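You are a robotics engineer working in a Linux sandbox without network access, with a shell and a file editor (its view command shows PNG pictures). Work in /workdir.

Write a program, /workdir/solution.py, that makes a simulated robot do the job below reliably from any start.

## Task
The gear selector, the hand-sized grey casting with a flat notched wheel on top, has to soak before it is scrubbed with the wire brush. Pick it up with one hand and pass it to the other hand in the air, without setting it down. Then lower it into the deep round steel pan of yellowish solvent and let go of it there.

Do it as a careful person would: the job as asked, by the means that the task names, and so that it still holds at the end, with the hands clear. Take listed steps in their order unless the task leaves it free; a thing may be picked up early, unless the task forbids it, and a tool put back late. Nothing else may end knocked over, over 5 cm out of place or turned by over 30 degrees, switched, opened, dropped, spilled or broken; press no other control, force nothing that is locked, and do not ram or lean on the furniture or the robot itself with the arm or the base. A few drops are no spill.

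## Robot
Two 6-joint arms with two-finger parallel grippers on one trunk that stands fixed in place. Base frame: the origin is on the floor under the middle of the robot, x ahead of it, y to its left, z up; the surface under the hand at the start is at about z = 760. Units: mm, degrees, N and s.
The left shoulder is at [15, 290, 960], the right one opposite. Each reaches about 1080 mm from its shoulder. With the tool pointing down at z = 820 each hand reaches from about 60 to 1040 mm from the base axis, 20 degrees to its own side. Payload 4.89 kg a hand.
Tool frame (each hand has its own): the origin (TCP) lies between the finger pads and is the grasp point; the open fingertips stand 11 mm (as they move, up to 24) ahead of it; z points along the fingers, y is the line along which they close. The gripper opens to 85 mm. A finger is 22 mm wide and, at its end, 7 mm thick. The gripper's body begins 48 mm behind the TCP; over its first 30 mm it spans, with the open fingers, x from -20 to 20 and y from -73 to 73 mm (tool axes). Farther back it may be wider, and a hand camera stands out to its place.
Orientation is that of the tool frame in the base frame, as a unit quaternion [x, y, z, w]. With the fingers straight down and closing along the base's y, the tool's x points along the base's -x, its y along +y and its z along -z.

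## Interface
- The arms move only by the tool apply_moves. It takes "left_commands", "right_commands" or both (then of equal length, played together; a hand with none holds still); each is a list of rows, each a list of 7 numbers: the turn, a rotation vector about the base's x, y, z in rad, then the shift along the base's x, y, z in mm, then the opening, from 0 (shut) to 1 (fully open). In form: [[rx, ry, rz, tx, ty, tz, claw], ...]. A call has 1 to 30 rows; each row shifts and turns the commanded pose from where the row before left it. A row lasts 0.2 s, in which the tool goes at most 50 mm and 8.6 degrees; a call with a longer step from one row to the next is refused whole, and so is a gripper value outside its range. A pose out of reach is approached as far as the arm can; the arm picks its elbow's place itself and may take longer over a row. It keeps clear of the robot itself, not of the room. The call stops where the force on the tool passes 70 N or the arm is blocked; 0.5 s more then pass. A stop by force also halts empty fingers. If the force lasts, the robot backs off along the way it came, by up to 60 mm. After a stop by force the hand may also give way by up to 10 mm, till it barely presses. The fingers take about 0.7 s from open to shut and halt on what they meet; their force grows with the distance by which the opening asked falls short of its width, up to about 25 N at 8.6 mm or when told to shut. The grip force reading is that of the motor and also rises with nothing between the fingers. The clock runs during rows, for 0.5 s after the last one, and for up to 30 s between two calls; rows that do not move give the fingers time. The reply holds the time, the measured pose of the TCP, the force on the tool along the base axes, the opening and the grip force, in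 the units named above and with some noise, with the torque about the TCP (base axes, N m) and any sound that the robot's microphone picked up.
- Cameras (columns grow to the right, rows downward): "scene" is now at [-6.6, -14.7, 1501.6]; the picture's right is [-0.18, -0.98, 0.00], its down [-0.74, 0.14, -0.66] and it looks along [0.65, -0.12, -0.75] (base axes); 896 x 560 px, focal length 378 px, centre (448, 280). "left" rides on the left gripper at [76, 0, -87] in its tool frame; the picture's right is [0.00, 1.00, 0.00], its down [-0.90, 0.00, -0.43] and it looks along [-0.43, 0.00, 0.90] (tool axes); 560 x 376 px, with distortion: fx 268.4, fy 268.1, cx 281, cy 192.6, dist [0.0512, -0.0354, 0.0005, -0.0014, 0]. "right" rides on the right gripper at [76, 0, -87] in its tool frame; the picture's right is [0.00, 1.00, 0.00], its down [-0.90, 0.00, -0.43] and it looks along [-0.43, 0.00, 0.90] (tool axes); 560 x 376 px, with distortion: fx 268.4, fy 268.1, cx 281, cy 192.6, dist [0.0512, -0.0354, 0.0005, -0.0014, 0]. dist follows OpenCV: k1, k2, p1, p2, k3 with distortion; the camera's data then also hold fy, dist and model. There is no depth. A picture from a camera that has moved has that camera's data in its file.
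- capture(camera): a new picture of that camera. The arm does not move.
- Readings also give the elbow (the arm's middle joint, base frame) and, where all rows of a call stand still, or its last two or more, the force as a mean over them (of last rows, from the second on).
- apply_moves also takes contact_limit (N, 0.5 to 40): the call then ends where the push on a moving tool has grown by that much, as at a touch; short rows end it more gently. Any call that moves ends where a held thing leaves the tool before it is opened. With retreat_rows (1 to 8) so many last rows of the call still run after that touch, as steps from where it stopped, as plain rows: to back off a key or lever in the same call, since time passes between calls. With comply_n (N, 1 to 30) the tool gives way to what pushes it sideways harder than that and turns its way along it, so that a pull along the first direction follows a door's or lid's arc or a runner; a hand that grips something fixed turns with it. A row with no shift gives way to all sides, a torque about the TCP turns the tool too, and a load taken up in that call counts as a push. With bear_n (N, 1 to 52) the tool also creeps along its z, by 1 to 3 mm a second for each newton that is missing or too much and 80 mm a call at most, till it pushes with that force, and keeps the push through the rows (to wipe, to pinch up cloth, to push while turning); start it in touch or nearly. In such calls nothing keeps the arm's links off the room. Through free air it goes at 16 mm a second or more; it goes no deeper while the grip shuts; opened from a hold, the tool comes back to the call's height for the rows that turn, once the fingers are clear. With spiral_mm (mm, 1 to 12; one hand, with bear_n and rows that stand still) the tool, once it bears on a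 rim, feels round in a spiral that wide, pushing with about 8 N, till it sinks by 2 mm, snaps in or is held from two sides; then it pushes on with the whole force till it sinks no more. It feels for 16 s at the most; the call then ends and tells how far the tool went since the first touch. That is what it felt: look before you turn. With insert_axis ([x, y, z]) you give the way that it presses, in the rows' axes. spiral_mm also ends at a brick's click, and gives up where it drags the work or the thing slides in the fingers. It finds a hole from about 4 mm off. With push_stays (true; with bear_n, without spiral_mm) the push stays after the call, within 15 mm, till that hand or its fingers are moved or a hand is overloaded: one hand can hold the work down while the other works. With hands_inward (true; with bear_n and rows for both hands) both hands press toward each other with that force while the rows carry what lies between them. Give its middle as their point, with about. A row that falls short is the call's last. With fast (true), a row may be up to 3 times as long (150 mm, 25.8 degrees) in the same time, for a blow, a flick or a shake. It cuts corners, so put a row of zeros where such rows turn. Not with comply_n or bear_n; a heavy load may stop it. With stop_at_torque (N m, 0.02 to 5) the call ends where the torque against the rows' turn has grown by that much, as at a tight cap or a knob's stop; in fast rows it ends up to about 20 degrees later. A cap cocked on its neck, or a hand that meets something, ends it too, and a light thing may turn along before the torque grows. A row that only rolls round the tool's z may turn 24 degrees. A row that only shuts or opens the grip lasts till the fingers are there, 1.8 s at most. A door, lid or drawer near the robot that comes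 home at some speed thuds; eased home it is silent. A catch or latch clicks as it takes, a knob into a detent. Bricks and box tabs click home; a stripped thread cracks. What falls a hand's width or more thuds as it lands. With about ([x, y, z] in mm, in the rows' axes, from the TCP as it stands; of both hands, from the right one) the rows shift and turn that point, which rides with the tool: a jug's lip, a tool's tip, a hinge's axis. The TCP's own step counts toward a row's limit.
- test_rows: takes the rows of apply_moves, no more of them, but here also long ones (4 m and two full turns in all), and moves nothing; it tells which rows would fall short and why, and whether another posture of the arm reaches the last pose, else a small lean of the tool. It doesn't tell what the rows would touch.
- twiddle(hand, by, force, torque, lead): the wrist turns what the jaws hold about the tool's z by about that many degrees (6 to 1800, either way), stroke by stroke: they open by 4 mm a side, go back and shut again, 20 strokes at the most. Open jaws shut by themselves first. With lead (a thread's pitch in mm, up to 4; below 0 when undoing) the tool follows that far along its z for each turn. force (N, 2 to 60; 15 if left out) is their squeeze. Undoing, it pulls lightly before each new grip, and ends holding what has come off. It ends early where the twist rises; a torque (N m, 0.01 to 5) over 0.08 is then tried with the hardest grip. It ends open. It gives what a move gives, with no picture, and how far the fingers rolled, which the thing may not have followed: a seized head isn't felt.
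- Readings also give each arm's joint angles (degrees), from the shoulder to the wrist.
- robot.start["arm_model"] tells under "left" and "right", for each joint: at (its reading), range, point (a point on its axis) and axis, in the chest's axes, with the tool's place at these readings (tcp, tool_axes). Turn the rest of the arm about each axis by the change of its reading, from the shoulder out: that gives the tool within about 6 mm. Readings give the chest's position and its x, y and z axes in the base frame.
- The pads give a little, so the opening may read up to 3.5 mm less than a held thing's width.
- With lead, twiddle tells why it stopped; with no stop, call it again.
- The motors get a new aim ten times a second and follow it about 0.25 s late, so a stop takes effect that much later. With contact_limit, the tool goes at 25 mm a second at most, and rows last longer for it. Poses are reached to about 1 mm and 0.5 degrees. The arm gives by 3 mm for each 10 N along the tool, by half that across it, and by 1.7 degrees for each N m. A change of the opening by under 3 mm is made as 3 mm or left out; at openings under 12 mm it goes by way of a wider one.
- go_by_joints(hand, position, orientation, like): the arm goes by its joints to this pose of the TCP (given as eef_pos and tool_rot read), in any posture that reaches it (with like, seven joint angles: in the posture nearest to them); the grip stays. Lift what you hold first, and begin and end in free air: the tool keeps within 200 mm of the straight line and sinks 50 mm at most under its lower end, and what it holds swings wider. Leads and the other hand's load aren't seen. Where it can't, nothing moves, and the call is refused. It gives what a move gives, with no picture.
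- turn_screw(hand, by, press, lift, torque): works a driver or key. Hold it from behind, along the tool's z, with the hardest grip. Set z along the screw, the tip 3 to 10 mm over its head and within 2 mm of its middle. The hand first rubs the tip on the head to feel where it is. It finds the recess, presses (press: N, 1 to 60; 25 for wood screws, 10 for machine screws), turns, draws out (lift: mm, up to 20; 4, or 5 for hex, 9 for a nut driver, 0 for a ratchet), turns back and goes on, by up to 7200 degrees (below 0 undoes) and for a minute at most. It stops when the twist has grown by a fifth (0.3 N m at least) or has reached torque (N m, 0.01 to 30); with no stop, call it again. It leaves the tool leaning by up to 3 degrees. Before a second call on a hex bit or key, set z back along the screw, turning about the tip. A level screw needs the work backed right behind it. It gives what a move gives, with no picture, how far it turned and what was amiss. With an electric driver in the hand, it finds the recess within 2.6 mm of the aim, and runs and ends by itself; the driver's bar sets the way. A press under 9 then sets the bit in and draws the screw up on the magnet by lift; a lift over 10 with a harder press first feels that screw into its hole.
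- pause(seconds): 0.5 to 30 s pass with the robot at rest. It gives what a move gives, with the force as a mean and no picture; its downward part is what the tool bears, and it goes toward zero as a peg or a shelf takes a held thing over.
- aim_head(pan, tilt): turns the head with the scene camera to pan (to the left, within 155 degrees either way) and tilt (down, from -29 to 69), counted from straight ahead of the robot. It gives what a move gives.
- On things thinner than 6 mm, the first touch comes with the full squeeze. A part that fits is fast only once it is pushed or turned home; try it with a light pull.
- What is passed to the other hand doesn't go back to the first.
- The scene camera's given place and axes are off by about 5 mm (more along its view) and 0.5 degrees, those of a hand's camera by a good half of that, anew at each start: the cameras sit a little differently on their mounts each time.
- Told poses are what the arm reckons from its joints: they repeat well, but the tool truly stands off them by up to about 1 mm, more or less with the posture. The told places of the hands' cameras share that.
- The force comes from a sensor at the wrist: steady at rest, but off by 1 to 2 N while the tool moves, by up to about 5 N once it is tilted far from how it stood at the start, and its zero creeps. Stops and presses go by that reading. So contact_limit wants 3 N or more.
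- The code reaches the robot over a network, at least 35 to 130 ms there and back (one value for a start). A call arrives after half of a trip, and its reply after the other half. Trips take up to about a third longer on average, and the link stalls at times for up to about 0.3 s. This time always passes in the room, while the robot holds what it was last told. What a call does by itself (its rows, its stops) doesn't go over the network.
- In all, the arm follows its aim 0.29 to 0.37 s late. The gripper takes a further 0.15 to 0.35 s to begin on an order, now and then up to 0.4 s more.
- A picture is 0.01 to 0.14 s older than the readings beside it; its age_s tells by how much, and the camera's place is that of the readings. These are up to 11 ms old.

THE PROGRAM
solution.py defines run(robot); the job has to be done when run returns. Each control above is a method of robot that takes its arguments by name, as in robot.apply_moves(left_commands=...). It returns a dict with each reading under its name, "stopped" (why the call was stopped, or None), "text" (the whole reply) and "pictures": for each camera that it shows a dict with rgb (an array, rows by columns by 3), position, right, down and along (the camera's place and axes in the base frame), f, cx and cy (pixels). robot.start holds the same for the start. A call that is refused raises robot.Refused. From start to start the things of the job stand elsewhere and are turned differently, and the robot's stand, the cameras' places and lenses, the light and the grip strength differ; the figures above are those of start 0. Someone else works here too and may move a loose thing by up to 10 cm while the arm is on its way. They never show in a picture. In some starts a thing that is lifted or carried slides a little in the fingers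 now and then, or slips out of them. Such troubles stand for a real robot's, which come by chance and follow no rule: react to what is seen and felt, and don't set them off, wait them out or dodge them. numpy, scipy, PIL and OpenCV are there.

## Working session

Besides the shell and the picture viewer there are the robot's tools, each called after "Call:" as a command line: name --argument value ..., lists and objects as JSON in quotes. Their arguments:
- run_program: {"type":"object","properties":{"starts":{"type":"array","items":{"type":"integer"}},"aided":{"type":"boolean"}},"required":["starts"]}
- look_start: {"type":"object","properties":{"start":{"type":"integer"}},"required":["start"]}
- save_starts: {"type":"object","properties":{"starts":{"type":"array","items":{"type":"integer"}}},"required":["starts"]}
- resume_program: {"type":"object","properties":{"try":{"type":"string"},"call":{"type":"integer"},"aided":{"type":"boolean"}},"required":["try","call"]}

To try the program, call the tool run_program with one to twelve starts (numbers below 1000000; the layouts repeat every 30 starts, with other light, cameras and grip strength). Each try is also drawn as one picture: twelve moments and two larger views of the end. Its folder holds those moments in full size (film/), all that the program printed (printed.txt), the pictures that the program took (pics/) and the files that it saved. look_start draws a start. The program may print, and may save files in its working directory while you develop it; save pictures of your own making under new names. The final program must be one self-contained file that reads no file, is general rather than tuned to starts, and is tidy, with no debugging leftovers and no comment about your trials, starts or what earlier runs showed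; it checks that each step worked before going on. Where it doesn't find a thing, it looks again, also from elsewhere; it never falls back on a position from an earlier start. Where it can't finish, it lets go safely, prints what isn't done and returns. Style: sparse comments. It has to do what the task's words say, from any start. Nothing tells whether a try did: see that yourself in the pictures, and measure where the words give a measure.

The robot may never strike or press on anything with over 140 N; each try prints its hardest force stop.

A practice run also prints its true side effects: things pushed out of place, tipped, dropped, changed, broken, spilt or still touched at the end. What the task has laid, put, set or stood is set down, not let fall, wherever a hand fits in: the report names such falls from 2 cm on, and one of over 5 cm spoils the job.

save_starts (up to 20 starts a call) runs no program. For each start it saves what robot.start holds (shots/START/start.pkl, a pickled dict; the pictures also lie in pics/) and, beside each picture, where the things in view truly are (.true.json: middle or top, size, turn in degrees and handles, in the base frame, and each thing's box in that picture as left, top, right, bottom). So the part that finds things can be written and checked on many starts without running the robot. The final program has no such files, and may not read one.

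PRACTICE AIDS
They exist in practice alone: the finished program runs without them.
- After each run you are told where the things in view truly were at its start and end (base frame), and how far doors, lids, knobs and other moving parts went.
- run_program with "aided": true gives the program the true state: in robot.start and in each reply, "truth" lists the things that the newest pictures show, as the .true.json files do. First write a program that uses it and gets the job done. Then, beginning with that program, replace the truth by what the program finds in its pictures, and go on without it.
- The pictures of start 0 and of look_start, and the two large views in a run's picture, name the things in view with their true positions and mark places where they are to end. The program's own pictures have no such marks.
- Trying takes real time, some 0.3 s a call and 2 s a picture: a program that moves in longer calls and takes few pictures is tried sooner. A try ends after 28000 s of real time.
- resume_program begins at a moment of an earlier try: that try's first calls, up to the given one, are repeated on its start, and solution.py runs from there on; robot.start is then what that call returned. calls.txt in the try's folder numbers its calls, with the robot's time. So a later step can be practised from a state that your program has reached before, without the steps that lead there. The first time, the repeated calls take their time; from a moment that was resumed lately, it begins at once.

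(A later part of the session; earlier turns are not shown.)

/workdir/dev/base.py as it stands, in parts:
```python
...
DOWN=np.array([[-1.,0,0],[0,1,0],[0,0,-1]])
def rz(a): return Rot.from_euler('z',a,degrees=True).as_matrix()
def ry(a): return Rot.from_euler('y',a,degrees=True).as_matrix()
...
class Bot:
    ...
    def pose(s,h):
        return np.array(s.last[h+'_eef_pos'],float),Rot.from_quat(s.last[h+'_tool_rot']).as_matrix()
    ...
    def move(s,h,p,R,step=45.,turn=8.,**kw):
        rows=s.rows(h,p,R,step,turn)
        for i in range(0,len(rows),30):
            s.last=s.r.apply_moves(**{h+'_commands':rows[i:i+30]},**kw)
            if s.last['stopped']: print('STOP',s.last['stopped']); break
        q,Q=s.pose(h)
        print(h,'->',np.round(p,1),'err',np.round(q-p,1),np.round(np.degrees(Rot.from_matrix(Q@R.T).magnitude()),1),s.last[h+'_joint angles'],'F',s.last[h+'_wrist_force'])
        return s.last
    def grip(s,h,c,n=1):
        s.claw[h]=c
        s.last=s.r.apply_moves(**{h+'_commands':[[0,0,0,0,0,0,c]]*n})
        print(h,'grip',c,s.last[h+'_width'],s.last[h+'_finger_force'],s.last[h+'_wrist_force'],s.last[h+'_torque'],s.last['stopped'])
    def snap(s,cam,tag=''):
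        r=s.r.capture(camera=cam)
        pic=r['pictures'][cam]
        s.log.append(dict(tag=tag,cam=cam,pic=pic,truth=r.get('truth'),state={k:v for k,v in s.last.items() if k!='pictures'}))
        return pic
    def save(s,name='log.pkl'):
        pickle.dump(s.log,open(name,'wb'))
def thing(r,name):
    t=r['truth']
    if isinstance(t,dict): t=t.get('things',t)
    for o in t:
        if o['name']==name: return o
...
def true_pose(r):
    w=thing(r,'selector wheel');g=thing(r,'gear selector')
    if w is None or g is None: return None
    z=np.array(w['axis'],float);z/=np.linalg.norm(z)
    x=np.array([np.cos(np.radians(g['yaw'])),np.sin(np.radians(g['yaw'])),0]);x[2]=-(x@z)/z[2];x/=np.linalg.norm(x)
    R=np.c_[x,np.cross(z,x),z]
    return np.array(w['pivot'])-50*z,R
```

View /workdir/view/b.png

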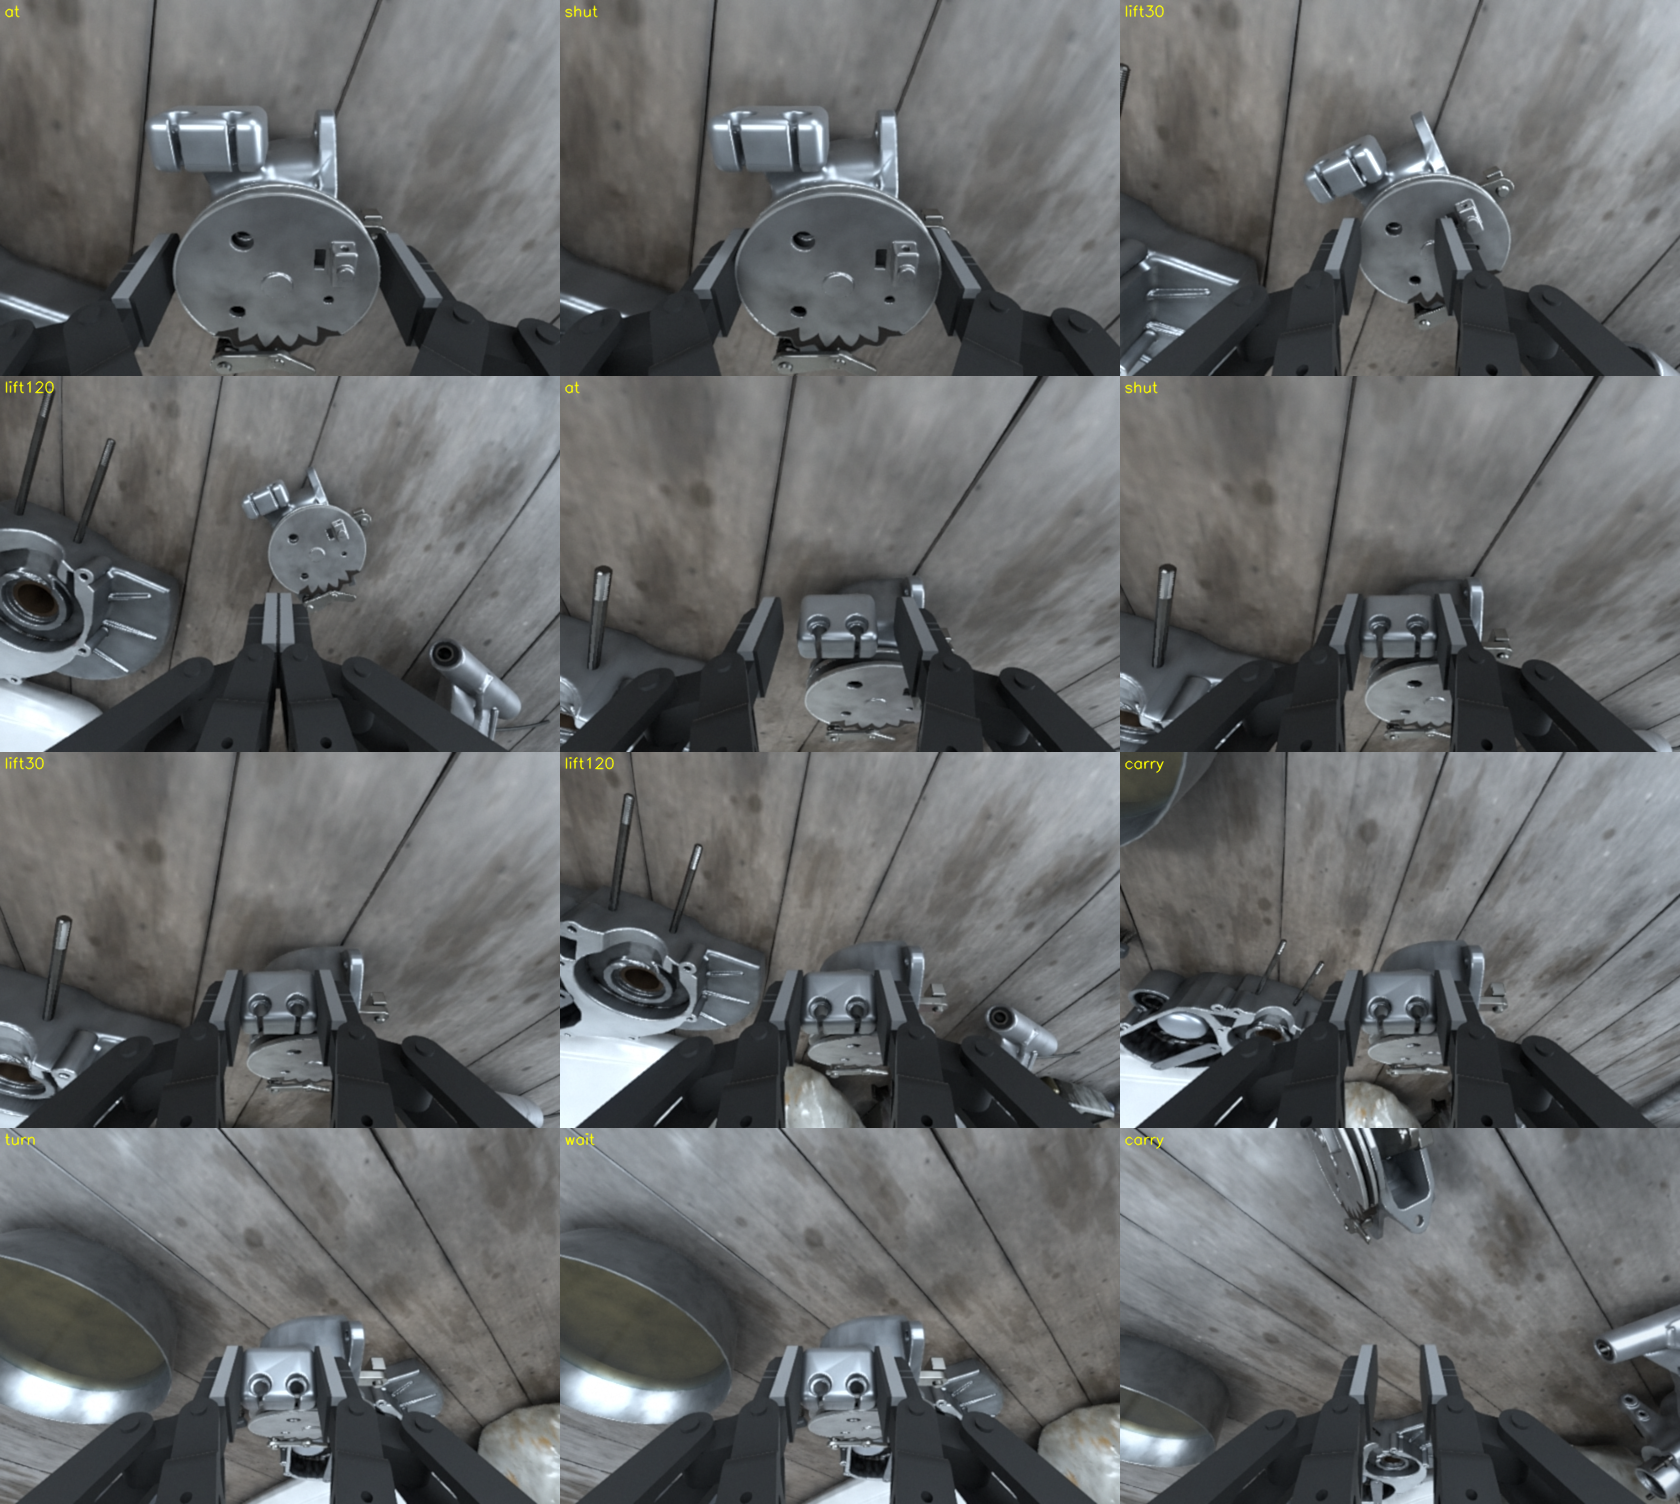

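```bash
cd /workdir && cat dev/base.py > solution.py; cat >> solution.py <<'E'
def run(robot):
    b=Bot(robot)
    b.move('right',[500,-400,1100],DOWN)
    def rel(tag):
        b.snap('left',tag); l=b.log[-1]; t=true_pose(l)
        if t is None: print(tag,'unseen'); return
        p,R=b.pose('left'); z=t[1].T@R[:,2]
        print('##',tag,'tcp in part',np.round(t[1].T@(p-t[0]),1),'beta %.1f'%np.degrees(np.arctan2(-z[0],-z[2])),b.last['left_width'],b.last['left_finger_force'])
        return t
    g=thing(robot.start,'gear selector')
    Ro=rz(g['yaw']); o=np.array([*g['centre'][:2],760.])-Ro@[0.6,2.1,0]
    for beta,x,z in ((0,57,43),(8,60,43),(15,63,45),(0,57,50),(30,68,54)):
        print('#### trial',beta,x,z)
        R=Ro@ry(beta)@rz(180)@DOWN
        p=o+Ro@[x,21,z]
        b.claw['left']=0.56
        b.move('left',p-R[:,2]*70,R)
        b.move('left',p,R,contact_limit=5)
        b.grip('left',0.26); rel('shut')
        p,R=b.pose('left')
        b.move('left',p+[0,0,40],R,step=12); rel('lift')
        b.move('left',p+[-100,0,50],R); b.move('left',p+[-100,0,120],R); b.move('left',p+[0,0,40],R); rel('shaken')
        b.move('left',p,R,contact_limit=15)
        b.grip('left',0.56)
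        b.move('left',p-R[:,2]*70,R)
        o,Ro=rel('after')
        if Ro[2,2]<0.98: break
    b.save()
E
```

```text
(no output)
```

Call:
run_program --starts '[5]' --aided true

```text
start 5: the program ran to its end; ended at 33 s after 29 calls; force stops 1, the hardest at 84 N; side effects: selector is still touched; picture: runs/007_start5/film.png
truly, at the start (base frame, mm): gear selector middle [805.0, 78.0, 788.0], turned 144.0 degrees; parts wash pan middle [539.0, -69.0, 798.0], turned 151.0 degrees; wire brush middle [794.0, -414.0, 775.0], turned 68.0 degrees; selector wheel middle [808.0, 82.0, 807.0], turned to 0.0 degrees (shut -36.0, open 36.0); domed hub cap middle [933.0, -246.0, 798.0], turned -90.0 degrees; roller lever middle [832.0, 42.0, 814.0], turned to 0.1 degrees (shut 0.0, open 18.0)
truly, at the end (base frame, mm): gear selector middle [653.0, 91.0, 822.0], turned -1.0 degrees; parts wash pan middle [539.0, -69.0, 798.0], turned 151.0 degrees; selector wheel middle [670.0, 91.0, 812.0], turned to -0.0 degrees (shut -36.0, open 36.0); flywheel side crankcase middle [911.0, -184.0, 789.0], turned -90.0 degrees; domed hub cap middle [933.0, -246.0, 798.0], turned -90.0 degrees; wire brush middle [794.0, -414.0, 775.0], turned 68.0 degrees
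truly, parts that move: selector wheel turns from -36 (shut) to 36 (open) degrees: 0 at the start, 0 to 0 on the way, -0 at the end; roller lever turns from 0 (shut) to 18 (open) degrees: 0.1 at the start, -0.2 to 0.1 on the way, -0.2 at the end
 124.0, 90.2, -18.5] F [0.1, 0.4, 0.7]
left -> [648.4  96.2 923.5] err [-0.1 -0.4  0.1] 0.0 [17.3, 28.7, 0.0, 86.4, 114.9, 89.9, -18.6] F [0.4, -0.3, 0.0]
left -> [748.4  96.2 843.5] err [ 0.5  0.1 -0.4] 0.2 [15.0, 45.0, 0.0, 71.5, 116.0, 89.9, -20.9] F [0.4, -0.7, 0.3]
## shaken tcp in part [-10.  -19.   83.1] beta -0.4 22.3 0.1
STOP stopped in row 1 (left hand): the force on the tool changed by as much as was asked; the commanded pose now lies on the row's line, as far along as the tool got
left -> [748.4  96.2 803.5] err [ 0.6 -0.1 35.7] 0.0 [15.0, 45.1, 0.0, 71.9, 116.7, 89.9, -20.9] F [-0.1, -0.2, 1.8]
left grip 0.56 47.2 0.0 [0.3, 0.0, 0.2] [-0.01, 0.07, -0.01] None
left -> [748.7  96.2 873.5] err [-0.7  0.1 -0.6] 0.0 [15.0, 43.0, 0.0, 70.4, 113.2, 89.9, -20.9] F [0.4, -0.1, 0.2]
## after tcp in part [ -9.2 -18.7 112.9] beta -0.2 47.2 0.1
#### trial 8 60 43
left -> [659.7  92.2 872.3] err [0.4 0.5 0.3] 0.3 [17.0, 30.7, 0.0, 94.8, 133.6, 89.0, -6.9] F [0.9, -0.4, -0.1]
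left -> [668.6  88.2 803. ] err [ 0.1 -0.1 -0.1] 0.5 [17.2, 37.8, 0.0, 95.0, 140.4, 89.4, -6.8] F [-0.3, -0.8, 0.2]
left grip 0.26 33.8 22.7 [-1.1, -0.4, 0.6] [0.12, -0.11, 0.05] None
## shut tcp in part [60.3 20.  43. ] beta 7.6 33.8 22.7
left -> [668.7  88.1 843. ] err [-0.2 -0.1 -0.6] 0.3 [17.2, 34.4, 0.0, 93.7, 135.7, 89.1, -6.8] F [1.3, -0.4, -3.5]
## lift tcp in part [65.4 20.5 39.4] beta 32.7 33.5 22.9
left -> [568.7  88.1 853. ] err [-0.6  0.2 -0.3] 0.2 [20.2, 24.2, 0.0, 109.0, 140.8, 89.7, -3.8] F [0.8, 0.2, -4.1]
left -> [568.7  88.1 923. ] err [ 1.  -0.4  1.1] 0.2 [20.4, 18.3, 0.0, 104.6, 130.5, 90.1, -3.7] F [1.4, -1.3, -3.9]
STOP stopped in row 3 (left hand): the force on the tool passed its limit at 84 N (the readings are from after the stop); the commanded pose is now the measured one
left -> [668.7  88.1 843. ] err [-54.2   0.2  45.5] 0.7 [19.0, 25.5, 0.0, 100.0, 132.9, 90.3, -4.9] F [0.2, 0.4, -3.8]
## shaken tcp in part [66.3 18.2 15.9] beta 101.4 27.7 17.1
STOP stopped in row 1 (left hand): the force on the tool changed by as much as was asked; the commanded pose now lies on the row's line, as far along as the tool got
left -> [668.7  88.1 803. ] err [-50.2   0.1  85.8] 1.3 [19.2, 26.0, 0.0, 99.1, 132.3, 90.9, -4.6] F [1.0, 0.1, -1.4]
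left grip 0.56 47.5 0.0 [0.9, -0.6, 1.2] [-0.04, 0.07, -0.03] None
left -> [660.1  91.5 872.4] err [0.8 0.4 7.5] 0.7 [17.3, 30.5, 0.0, 93.6, 131.7, 90.0, -6.9] F [1.6, 0.6, 10.8]
## after tcp in part [54.4  7.4  6.8] beta 126.7 53.3 3.3
```

```bash
cd /workdir && d=$(ls -d runs/*_start5 | tail -1) && grep -E "##|STOP" $d/printed.txt
```

```text
#### trial 0 57 43
## shut tcp in part [57.5 20.5 43.5] beta -0.2 33.5 22.5
## lift tcp in part [63.1 19.6 41. ] beta 23.7 33.5 22.4
STOP stopped in row 3 (left hand): the held thing left the tool; the commanded pose is now the measured one
## shaken tcp in part [-10.  -19.   83.1] beta -0.4 22.3 0.1
STOP stopped in row 1 (left hand): the force on the tool changed by as much as was asked; the commanded pose now lies on the row's line, as far along as the tool got
## after tcp in part [ -9.2 -18.7 112.9] beta -0.2 47.2 0.1
#### trial 8 60 43
## shut tcp in part [60.3 20.  43. ] beta 7.6 33.8 22.7
## lift tcp in part [65.4 20.5 39.4] beta 32.7 33.5 22.9
STOP stopped in row 3 (left hand): the force on the tool passed its limit at 84 N (the readings are from after the stop); the commanded pose is now the measured one
## shaken tcp in part [66.3 18.2 15.9] beta 101.4 27.7 17.1
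STOP stopped in row 1 (left hand): the force on the tool changed by as much as was asked; the commanded pose now lies on the row's line, as far along as the tool got
## after tcp in part [54.4  7.4  6.8] beta 126.7 53.3 3.3
```

```bash
cd /workdir && cat dev/base.py > solution.py; cat >> solution.py <<'E'
def run(robot):
    b=Bot(robot)
    b.move('right',[500,-450,1100],DOWN)
    def rel(tag):
        b.snap('left',tag); l=b.log[-1]; t=true_pose(l)
        if t is None: print('##',tag,'unseen'); return
        p,R=b.pose('left'); z=t[1].T@R[:,2]; y=t[1].T@R[:,1]
        print('##',tag,'tcp in part',np.round(t[1].T@(p-t[0]),1),'lean %.1f'%np.degrees(np.arctan2(z[0],-z[2])),'y',np.round(y,2),b.last['left_width'],b.last['left_finger_force'],thing(l,'selector wheel')['now'])
        return t
    g=thing(robot.start,'gear selector')
    Ro=rz(g['yaw']); o=np.array([*g['centre'][:2],760.])-Ro@[0.6,2.1,0]
    R=Ro@DOWN; p=o+[0,0,46]
    b.move('left',p+[0,0,100],R); b.move('left',p,R,contact_limit=5); b.grip('left',0.76); rel('W')
    R=rz(-20)@DOWN; p=np.array([740,190,806.])
    b.move('left',b.pose('left')[0]+[0,0,8],b.pose('left')[1])
    b.move('left',p+[0,0,8],R); b.move('left',p,R,contact_limit=8); b.grip('left',1.0)
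    b.move('left',p+[0,0,90],R)
    o,Ro=rel('staged')
    for lean,cx,cz in ((40,-13,20),(50,-13,20),(60,-13,24),(40,-17,20),(30,-17,20)):
        print('#### trial',lean,cx,cz)
        R=Ro@ry(-lean)@rz(180)@DOWN
        p=o+Ro@[cx,3,cz]-R[:,2]*19-R[:,0]*11
        b.claw['left']=0.95
        R0=b.pose('left')[1]
        b.move('left',p-R[:,2]*80+[0,0,20],R); b.move('left',p-R[:,2]*50,R); b.snap('left','pre')
        b.move('left',p,R,contact_limit=5); rel('at')
        b.grip('left',0.54); rel('shut')
        p,R=b.pose('left')
        b.move('left',p+[0,0,30],R,step=12); rel('lift')
        for d in ([-100,0,40],[-100,0,80],[0,0,30]):
            if b.move('left',p+d,R)['stopped']: break
        rel('shaken')
        b.move('left',p,R,contact_limit=12)
        b.grip('left',0.95)
        b.move('left',p-R[:,2]*80+[0,0,10],R)
        o,Ro=rel('after')
        if Ro[2,2]<0.98: break
    b.save()
E
```

```text
(no output)
```

Call:
run_program --starts '[5]' --aided true

```text
start 5: the program ran to its end; ended at 98 s after 96 calls; force stops 0; side effects: none; picture: runs/008_start5/film.png
truly, at the start (base frame, mm): gear selector middle [805.0, 78.0, 788.0], turned 144.0 degrees; parts wash pan middle [539.0, -69.0, 798.0], turned 151.0 degrees; wire brush middle [794.0, -414.0, 775.0], turned 68.0 degrees; selector wheel middle [808.0, 82.0, 807.0], turned to 0.0 degrees (shut -36.0, open 36.0); domed hub cap middle [933.0, -246.0, 798.0], turned -90.0 degrees; roller lever middle [832.0, 42.0, 814.0], turned to 0.1 degrees (shut 0.0, open 18.0)
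truly, at the end (base frame, mm): gear selector middle [741.0, 191.0, 788.0], turned -20.0 degrees; parts wash pan middle [539.0, -69.0, 798.0], turned 151.0 degrees; roller lever middle [705.0, 218.0, 814.0], turned to 0.1 degrees (shut 0.0, open 18.0); selector wheel middle [739.0, 186.0, 807.0], turned to 0.0 degrees (shut -36.0, open 36.0); wire brush middle [794.0, -414.0, 775.0], turned 68.0 degrees
truly, parts that move: selector wheel turns from -36 (shut) to 36 (open) degrees: 0 at the start, 0 to 0 on the way, 0 at the end; roller lever turns from 0 (shut) to 18 (open) degrees: 0.1 at the start, 0.1 to 0.1 on the way, 0.1 at the end; lever roller turns from 0 (shut) to 360 (open) degrees: 0.1 at the start, 0.1 to 0.2 on the way, 0.2 at the end
9 -0.1 -0.7] 0.3 [7.4, -25.7, 0.0, 141.4, 158.4, 87.9, -173.8] F [1.8, -0.8, 0.4]
left -> [ 444.   226.1 1103.9] err [-0.8  0.4  0.3] 0.0 [7.3, -29.1, 0.0, 136.4, 149.8, 87.8, -173.9] F [1.8, 0.3, 0.0]
left -> [ 544.   226.1 1053.9] err [ 0.6 -0.6  0.4] 0.3 [5.4, -8.7, 0.0, 131.8, 165.2, 86.6, -175.4] F [1.1, -0.5, 0.5]
## shaken tcp in part [-195.2  -32.2  294.3] lean 41.9 y [ 0.27 -0.96  0.1 ] 46.4 0.1 0.0
left -> [ 544.   226.1 1023.9] err [ 0.1 -0.1 -0.2] 0.3 [5.3, -5.5, 0.0, 134.6, 171.4, 86.6, -175.4] F [2.0, 0.1, 0.6]
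left grip 0.95 81.4 0.1 [2.0, 0.0, 0.7] [-0.03, 0.27, -0.06] None
left -> [ 490.8  236.  1092.8] err [-0.8 -1.1 -0.1] 0.7 [4.5, -21.3, 0.0, 134.1, 155.2, 86.0, -175.3] F [1.9, 0.2, 0.2]
## after tcp in part [-249.7  -42.   332.7] lean 42.1 y [ 0.28 -0.95  0.11] 81.4 0.1 0.0
#### trial 30 -17 20
left -> [668.6 217.8 880.2] err [-178.3   17.   212.3] 21.7 [4.5, -21.2, 0.0, 134.1, 155.2, 86.0, -175.3] F [2.1, -0.3, 0.2]
left -> [682.7 212.7 834.3] err [-185.5   20.   249.3] 21.7 [4.8, -19.3, 0.0, 134.4, 157.4, 86.3, -175.1] F [2.0, 0.0, 1.0]
left -> [706.2 204.1 791. ] err [-198.2   25.   276.3] 20.7 [5.4, -15.8, 0.0, 134.4, 160.2, 86.6, -175.3] F [1.2, -0.9, 0.6]
## at tcp in part [-230.8  -41.3  307.3] lean 41.4 y [ 0.27 -0.96  0.1 ] 81.4 0.0 0.0
left grip 0.54 46.1 0.0 [1.5, -0.9, 0.6] [0.06, 0.2, 0.05] None
## shut tcp in part [-230.9  -41.4  307.4] lean 41.4 y [ 0.27 -0.96  0.1 ] 46.1 0.0 0.0
left -> [ 507.9  229.1 1097.4] err [-0.2 -0.2 -0.5] 0.0 [5.3, -18.2, 0.0, 131.1, 154.6, 86.6, -175.3] F [1.6, -0.6, 0.7]
## lift tcp in part [-231.   -41.6  336.9] lean 41.4 y [ 0.27 -0.96  0.1 ] 46.4 0.1 0.0
left -> [ 407.9  229.1 1107.4] err [ 0.8 -0.3  0.4] 0.1 [7.9, -35.5, 0.0, 137.9, 144.3, 88.3, -173.4] F [2.2, -0.7, 0.9]
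left -> [ 407.9  229.1 1147.4] err [-0.6  0.4  0.2] 0.0 [7.8, -37.0, 0.0, 132.5, 137.2, 88.2, -173.5] F [1.9, -0.1, 1.0]
left -> [ 507.9  229.1 1097.4] err [ 0.1 -0.6 -0.4] 0.3 [5.6, -18.0, 0.0, 131.0, 154.4, 86.9, -175.3] F [1.7, -0.5, 1.0]
## shaken tcp in part [-230.6  -41.9  337. ] lean 41.2 y [ 0.27 -0.96  0.09] 46.1 0.1 0.0
left -> [ 507.9  229.1 1067.4] err [ 0.2 -0.6  0.5] 0.2 [5.6, -15.7, 0.0, 134.2, 160.0, 86.9, -175.3] F [2.1, -0.6, 1.1]
left grip 0.95 81.4 0.1 [2.3, -0.4, 0.8] [0.03, 0.32, -0.04] None
left -> [ 455.5  238.9 1137. ] err [ 12.7  -3.8 -17.3] 0.8 [5.3, -26.4, 0.0, 132.1, 147.3, 87.1, -175.0] F [1.6, 0.0, 0.1]
## after tcp in part [-270.2  -49.3  359.7] lean 41.1 y [ 0.28 -0.95  0.09] 81.4 0.1 0.0
```

```bash
cd /workdir && d=$(ls -d runs/*_start5 | tail -1) && grep -E "##|STOP" $d/printed.txt
```

```text
## W tcp in part [-0.1 -0.2 45.8] lean 0.3 y [-0.  1.  0.] 76.3 23.0 0.0
## staged tcp in part [  0.2   1.9 135.8] lean -0.2 y [0. 1. 0.] 85.3 0.1 0.0
#### trial 40 -13 20
## at tcp in part [-74.5  -2.3 105.4] lean 39.2 y [ 0.27 -0.96  0.1 ] 81.4 0.1 0.0
## shut tcp in part [-74.5  -2.4 105.7] lean 39.0 y [ 0.28 -0.96  0.1 ] 46.4 0.1 0.0
## lift tcp in part [-74.7  -2.5 135.7] lean 39.0 y [ 0.28 -0.96  0.1 ] 46.4 0.0 0.0
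## shaken tcp in part [-74.1  -2.5 135.2] lean 39.1 y [ 0.27 -0.96  0.1 ] 46.4 0.1 0.0
## after tcp in part [-125.   -10.7  177.2] lean 38.9 y [ 0.28 -0.95  0.1 ] 81.4 0.0 0.0
#### trial 50 -13 20
## at tcp in part [-115.5  -13.   162. ] lean 40.1 y [ 0.27 -0.96  0.1 ] 81.4 0.0 0.0
## shut tcp in part [-115.5  -13.   162. ] lean 40.1 y [ 0.27 -0.96  0.1 ] 46.4 0.1 0.0
## lift tcp in part [-115.7  -13.1  191.9] lean 40.1 y [ 0.27 -0.96  0.1 ] 46.4 0.1 0.0
## shaken tcp in part [-115.2  -13.2  191.8] lean 39.9 y [ 0.27 -0.96  0.1 ] 46.4 0.1 0.0
## after tcp in part [-166.   -21.   232.8] lean 40.1 y [ 0.28 -0.95  0.1 ] 81.4 0.1 0.0
#### trial 60 -13 24
## at tcp in part [-155.5  -22.2  214.7] lean 41.8 y [ 0.27 -0.96  0.1 ] 81.4 0.1 0.0
## shut tcp in part [-155.6  -22.3  214.6] lean 42.3 y [ 0.27 -0.96  0.1 ] 46.4 0.0 0.0
## lift tcp in part [-155.5  -22.5  244.4] lean 42.3 y [ 0.27 -0.96  0.1 ] 46.4 0.1 0.0
## shaken tcp in part [-155.8  -22.7  244.4] lean 42.4 y [ 0.27 -0.96  0.1 ] 46.4 0.0 0.0
## after tcp in part [-209.2  -31.7  283.6] lean 42.3 y [ 0.28 -0.96  0.1 ] 81.4 0.2 0.0
#### trial 40 -17 20
## at tcp in part [-195.9  -31.8  264. ] lean 42.3 y [ 0.27 -0.96  0.1 ] 81.4 0.1 0.0
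## shut tcp in part [-195.9  -31.8  263.9] lean 42.2 y [ 0.27 -0.96  0.1 ] 46.1 0.1 0.0
## lift tcp in part [-196.1  -32.   294.5] lean 42.2 y [ 0.27 -0.96  0.1 ] 46.4 0.0 0.0
## shaken tcp in part [-195.2  -32.2  294.3] lean 41.9 y [ 0.27 -0.96  0.1 ] 46.4 0.1 0.0
## after tcp in part [-249.7  -42.   332.7] lean 42.1 y [ 0.28 -0.95  0.11] 81.4 0.1 0.0
#### trial 30 -17 20
## at tcp in part [-230.8  -41.3  307.3] lean 41.4 y [ 0.27 -0.96  0.1 ] 81.4 0.0 0.0
## shut tcp in part [-230.9  -41.4  307.4] lean 41.4 y [ 0.27 -0.96  0.1 ] 46.1 0.0 0.0
## lift tcp in part [-231.   -41.6  336.9] lean 41.4 y [ 0.27 -0.96  0.1 ] 46.4 0.1 0.0
## shaken tcp in part [-230.6  -41.9  337. ] lean 41.2 y [ 0.27 -0.96  0.09] 46.1 0.1 0.0
## after tcp in part [-270.2  -49.3  359.7] lean 41.1 y [ 0.28 -0.95  0.09] 81.4 0.1 0.0
```

```bash
cd /workdir; ls; ls dev runs; cat dev/base.py; cat dev/kin.py; cat dev/geo.py; cat dev/mont.py; cat dev/reach.py
```

```text
dev
pics
runs
shots
solution.py
start0
view
dev:
base.py
geo.py
kin.py
mont.py
reach.py

runs:
003_start9
004_start9
005_start0
005_start12
005_start5
005_start9
006_start0
006_start5
007_start5
008_start5
import numpy as np, cv2, pickle, json
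from scipy.spatial.transform import Rotation as Rot
DOWN=np.array([[-1.,0,0],[0,1,0],[0,0,-1]])
def rz(a): return Rot.from_euler('z',a,degrees=True).as_matrix()
def ry(a): return Rot.from_euler('y',a,degrees=True).as_matrix()
def rx(a): return Rot.from_euler('x',a,degrees=True).as_matrix()
class Bot:
    def __init__(s,robot):
        s.r=robot; s.last=robot.start; s.claw={'left':1.0,'right':1.0}; s.log=[]
    def pose(s,h):
        return np.array(s.last[h+'_eef_pos'],float),Rot.from_quat(s.last[h+'_tool_rot']).as_matrix()
    def rows(s,h,p,R,step=45.,turn=8.,n=None):
        p0,R0=s.pose(h)
        rv=Rot.from_matrix(R@R0.T).as_rotvec(); d=np.asarray(p,float)-p0
        if n is None: n=int(max(1,np.ceil(np.linalg.norm(d)/step),np.ceil(np.degrees(np.linalg.norm(rv))/turn)))
        return [[*map(float,rv/n),*map(float,d/n),s.claw[h]]]*n
    def move(s,h,p,R,step=45.,turn=8.,**kw):
        rows=s.rows(h,p,R,step,turn)
        for i in range(0,len(rows),30):
            s.last=s.r.apply_moves(**{h+'_commands':rows[i:i+30]},**kw)
            if s.last['stopped']: print('STOP',s.last['stopped']); break
        q,Q=s.pose(h)
        print(h,'->',np.round(p,1),'err',np.round(q-p,1),np.round(np.degrees(Rot.from_matrix(Q@R.T).magnitude()),1),s.last[h+'_joint angles'],'F',s.last[h+'_wrist_force'])
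        return s.last
    def grip(s,h,c,n=1):
        s.claw[h]=c
        s.last=s.r.apply_moves(**{h+'_commands':[[0,0,0,0,0,0,c]]*n})
        print(h,'grip',c,s.last[h+'_width'],s.last[h+'_finger_force'],s.last[h+'_wrist_force'],s.last[h+'_torque'],s.last['stopped'])
    def snap(s,cam,tag=''):
        r=s.r.capture(camera=cam)
        pic=r['pictures'][cam]
        s.log.append(dict(tag=tag,cam=cam,pic=pic,truth=r.get('truth'),state={k:v for k,v in s.last.items() if k!='pictures'}))
        return pic
    def save(s,name='log.pkl'):
        pickle.dump(s.log,open(name,'wb'))
def thing(r,name):
    t=r['truth']
    if isinstance(t,dict): t=t.get('things',t)
    for o in t:
        if o['name']==name: return o
CAM=np.array([76.,0,-87]); ALONG=np.array([-0.431,0,0.9024])
def true_pose(r):
    w=thing(r,'selector wheel');g=thing(r,'gear selector')
    if w is None or g is None: return None
    z=np.array(w['axis'],float);z/=np.linalg.norm(z)
    x=np.array([np.cos(np.radians(g['yaw'])),np.sin(np.radians(g['yaw'])),0]);x[2]=-(x@z)/z[2];x/=np.linalg.norm(x)
    R=np.c_[x,np.cross(z,x),z]
    return np.array(w['pivot'])-50*z,R
import numpy as np
from scipy.spatial.transform import Rotation as Rot
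class Arm:
    """UR-type arm; closed-form joints for a tool pose, in the posture family the robot starts in."""
    def __init__(s,model,chest,hand):
        P=np.array(model['point'])[[0,1,3,4,5,6]]+chest; A=np.array(model['axis'])[[0,1,3,4,5,6]]
        s.sgn=1. if hand=='left' else -1.
        s.base=P[0]; n=A[1]; e=np.cross(n,[0,0,1.])
        flat=lambda v: np.hypot(v@e,v[2])
        s.upper=flat(P[2]-P[1]); s.fore=flat(P[3]-P[2])
        tcp=np.array(model['tcp'])+chest
        W=P[5]+A[5]*((P[4]-P[5])@A[5])
        s.side=(W-s.base)@n; s.wrist=np.linalg.norm(W-P[4]); s.tool=np.linalg.norm(tcp-W)
        s.range=np.array(model['range'])[[0,1,3,4,5,6]]
    def solve(s,p,R):
        z=R[:,2]; W=p-s.tool*z; d=W-s.base
        r=np.hypot(d[0],d[1])
        if r<abs(s.side)+1: return None
        az=np.arctan2(d[1],d[0])-np.arcsin(s.side/r)
        e=np.array([np.cos(az),np.sin(az),0]); n=np.array([-np.sin(az),np.cos(az),0])
        a=np.cross(z,n); k=np.linalg.norm(a)
        if k<1e-6: return None
        a/=k
        J=d-s.wrist*a
        u,v=J@e,J[2]; L=np.hypot(u,v)
        c=(L*L-s.upper**2-s.fore**2)/(2*s.upper*s.fore)
        if abs(c)>1: return None
        q3=np.arccos(c); q2=np.arctan2(u,v)-np.arctan2(s.fore*np.sin(q3),s.upper+s.fore*c)
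        pitch=np.arctan2(a[2],a@e)
        q4=q2+q3-np.pi/2+pitch+np.pi/2
        q5=np.arccos(-s.sgn*(z@n))
        q6=s.sgn*np.arctan2(R[:,1]@-a,-R[:,0]@a)
        q=np.degrees([-s.sgn*az,q2,q3,q4,q5,q6])
        return q,L
import numpy as np, cv2
def project(pic,P):
    P=np.asarray(P,float)-pic['position']
    z=P@pic['along']; zz=np.where(z>1,z,1)
    x=P@pic['right']/zz; y=P@pic['down']/zz
    if 'dist' in pic:
        k1,k2,p1,p2,k3=pic['dist']; r2=np.minimum(x*x+y*y,2.2)
        s=1+r2*(k1+r2*(k2+r2*k3))
        x,y=x*s+2*p1*x*y+p2*(r2+2*x*x), y*s+p1*(r2+2*y*y)+2*p2*x*y
    u=pic['f']*x+pic['cx']; v=pic.get('fy',pic['f'])*y+pic['cy']
    return np.stack([np.where(z>1,u,-1e4),np.where(z>1,v,-1e4)],-1)
def ray(pic,uv):
    uv=np.asarray(uv,float).reshape(-1,1,2)
    K=np.array([[pic['f'],0,pic['cx']],[0,pic.get('fy',pic['f']),pic['cy']],[0,0,1]])
    n=cv2.undistortPoints(uv,K,np.asarray(pic.get('dist',np.zeros(5)),float)).reshape(-1,2)
    return n[:,:1]*pic['right']+n[:,1:]*pic['down']+pic['along']
def plane_view(pic,o,ex,ey,xr,yr,s,interp=cv2.INTER_CUBIC):
    xs=np.arange(xr[0],xr[1],1/s); ys=np.arange(yr[1],yr[0],-1/s)
    P=o+xs[None,:,None]*ex+ys[:,None,None]*ey
    uv=project(pic,P).astype(np.float32)
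    return cv2.remap(np.ascontiguousarray(pic['rgb'][...,::-1]),uv[...,0],uv[...,1],interp)
def grid(im,xr,yr,s,step=10):
    im=im.copy(); ov=im.copy()
    for x in range(int(np.ceil(xr[0]/step))*step,int(xr[1]),step):
        u=int(round((x-xr[0])*s)); cv2.line(ov,(u,0),(u,im.shape[0]),(0,255,0) if x else (0,0,255),1)
        cv2.putText(im,str(x),(u+2,im.shape[0]-4),0,0.35,(0,255,255),1);cv2.putText(ov,str(x),(u+2,im.shape[0]-4),0,0.35,(0,255,255),1)
    for y in range(int(np.ceil(yr[0]/step))*step,int(yr[1]),step):
        v=int(round((yr[1]-y)*s)); cv2.line(ov,(0,v),(im.shape[1],v),(0,255,0) if y else (0,0,255),1)
        cv2.putText(im,str(y),(2,v-2),0,0.35,(0,255,255),1);cv2.putText(ov,str(y),(2,v-2),0,0.35,(0,255,255),1)
    return cv2.addWeighted(im,0.75,ov,0.25,0)
import cv2, numpy as np, sys
def montage(ims, cols, out, scale=1.0, labels=None):
    ims=[cv2.resize(i,None,fx=scale,fy=scale,interpolation=cv2.INTER_AREA if scale<1 else cv2.INTER_CUBIC) if scale!=1 else i.copy() for i in ims]
    ims=[cv2.cvtColor(i,cv2.COLOR_GRAY2BGR) if i.ndim==2 else i for i in ims]
    h=max(i.shape[0] for i in ims); w=max(i.shape[1] for i in ims)
    rows=(len(ims)+cols-1)//cols
    M=np.zeros((rows*h,cols*w,3),np.uint8)
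    for k,i in enumerate(ims):
        i=np.ascontiguousarray(i)
        if labels: cv2.putText(i,str(labels[k]),(4,16),cv2.FONT_HERSHEY_SIMPLEX,0.5,(0,255,255),1,cv2.LINE_AA)
        M[(k//cols)*h:(k//cols)*h+i.shape[0],(k%cols)*w:(k%cols)*w+i.shape[1]]=i
    cv2.imwrite(out,M)
import pickle,sys,json
sys.path.insert(0,'dev')
from kin import *
from base import *
s=pickle.load(open('shots/9/start.pkl','rb'))
A={h:Arm(s['arm_model'][h],np.array(s['chest position']),h) for h in ('left','right')}
def lay(i):
    t=json.load(open(f'shots/{i}/pics/000_scene.true.json'))['things']
    d={o['name']:o for o in t}
    return np.array(d['gear selector']['centre']),d['gear selector']['yaw'],np.array(d['parts wash pan']['centre'])
if __name__=='__main__':
  for i in range(30):
    c,yaw,pan=lay(i)
    d=c-A['left'].base; rad=np.degrees(np.arctan2(d[1],d[0]))
    out=[]
    for name,loc,devs in (('wheel',[0,0,45],(0,)),('wheel+-20',[0,0,45],(-20,-10,0,10,20)),('block',[53,21,43],(0,))):
        p=np.array([c[0],c[1],760])+rz(yaw)@loc
        best=None
        for t in range(0,71,5):
            for dev in devs:
                for sg in (1,-1):
                    R=rz(yaw+dev)@ry(-t*sg)@DOWN
                    r=A['left'].solve(p,R)
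                    if r and r[1]<808 and best is None: best=(t*sg,dev)
        out.append((name,best))
    print(i,c[:2],'dist %.0f'%np.hypot(*d[:2]),'rel yaw %.0f'%((yaw-rad+180)%360-180),out)
```

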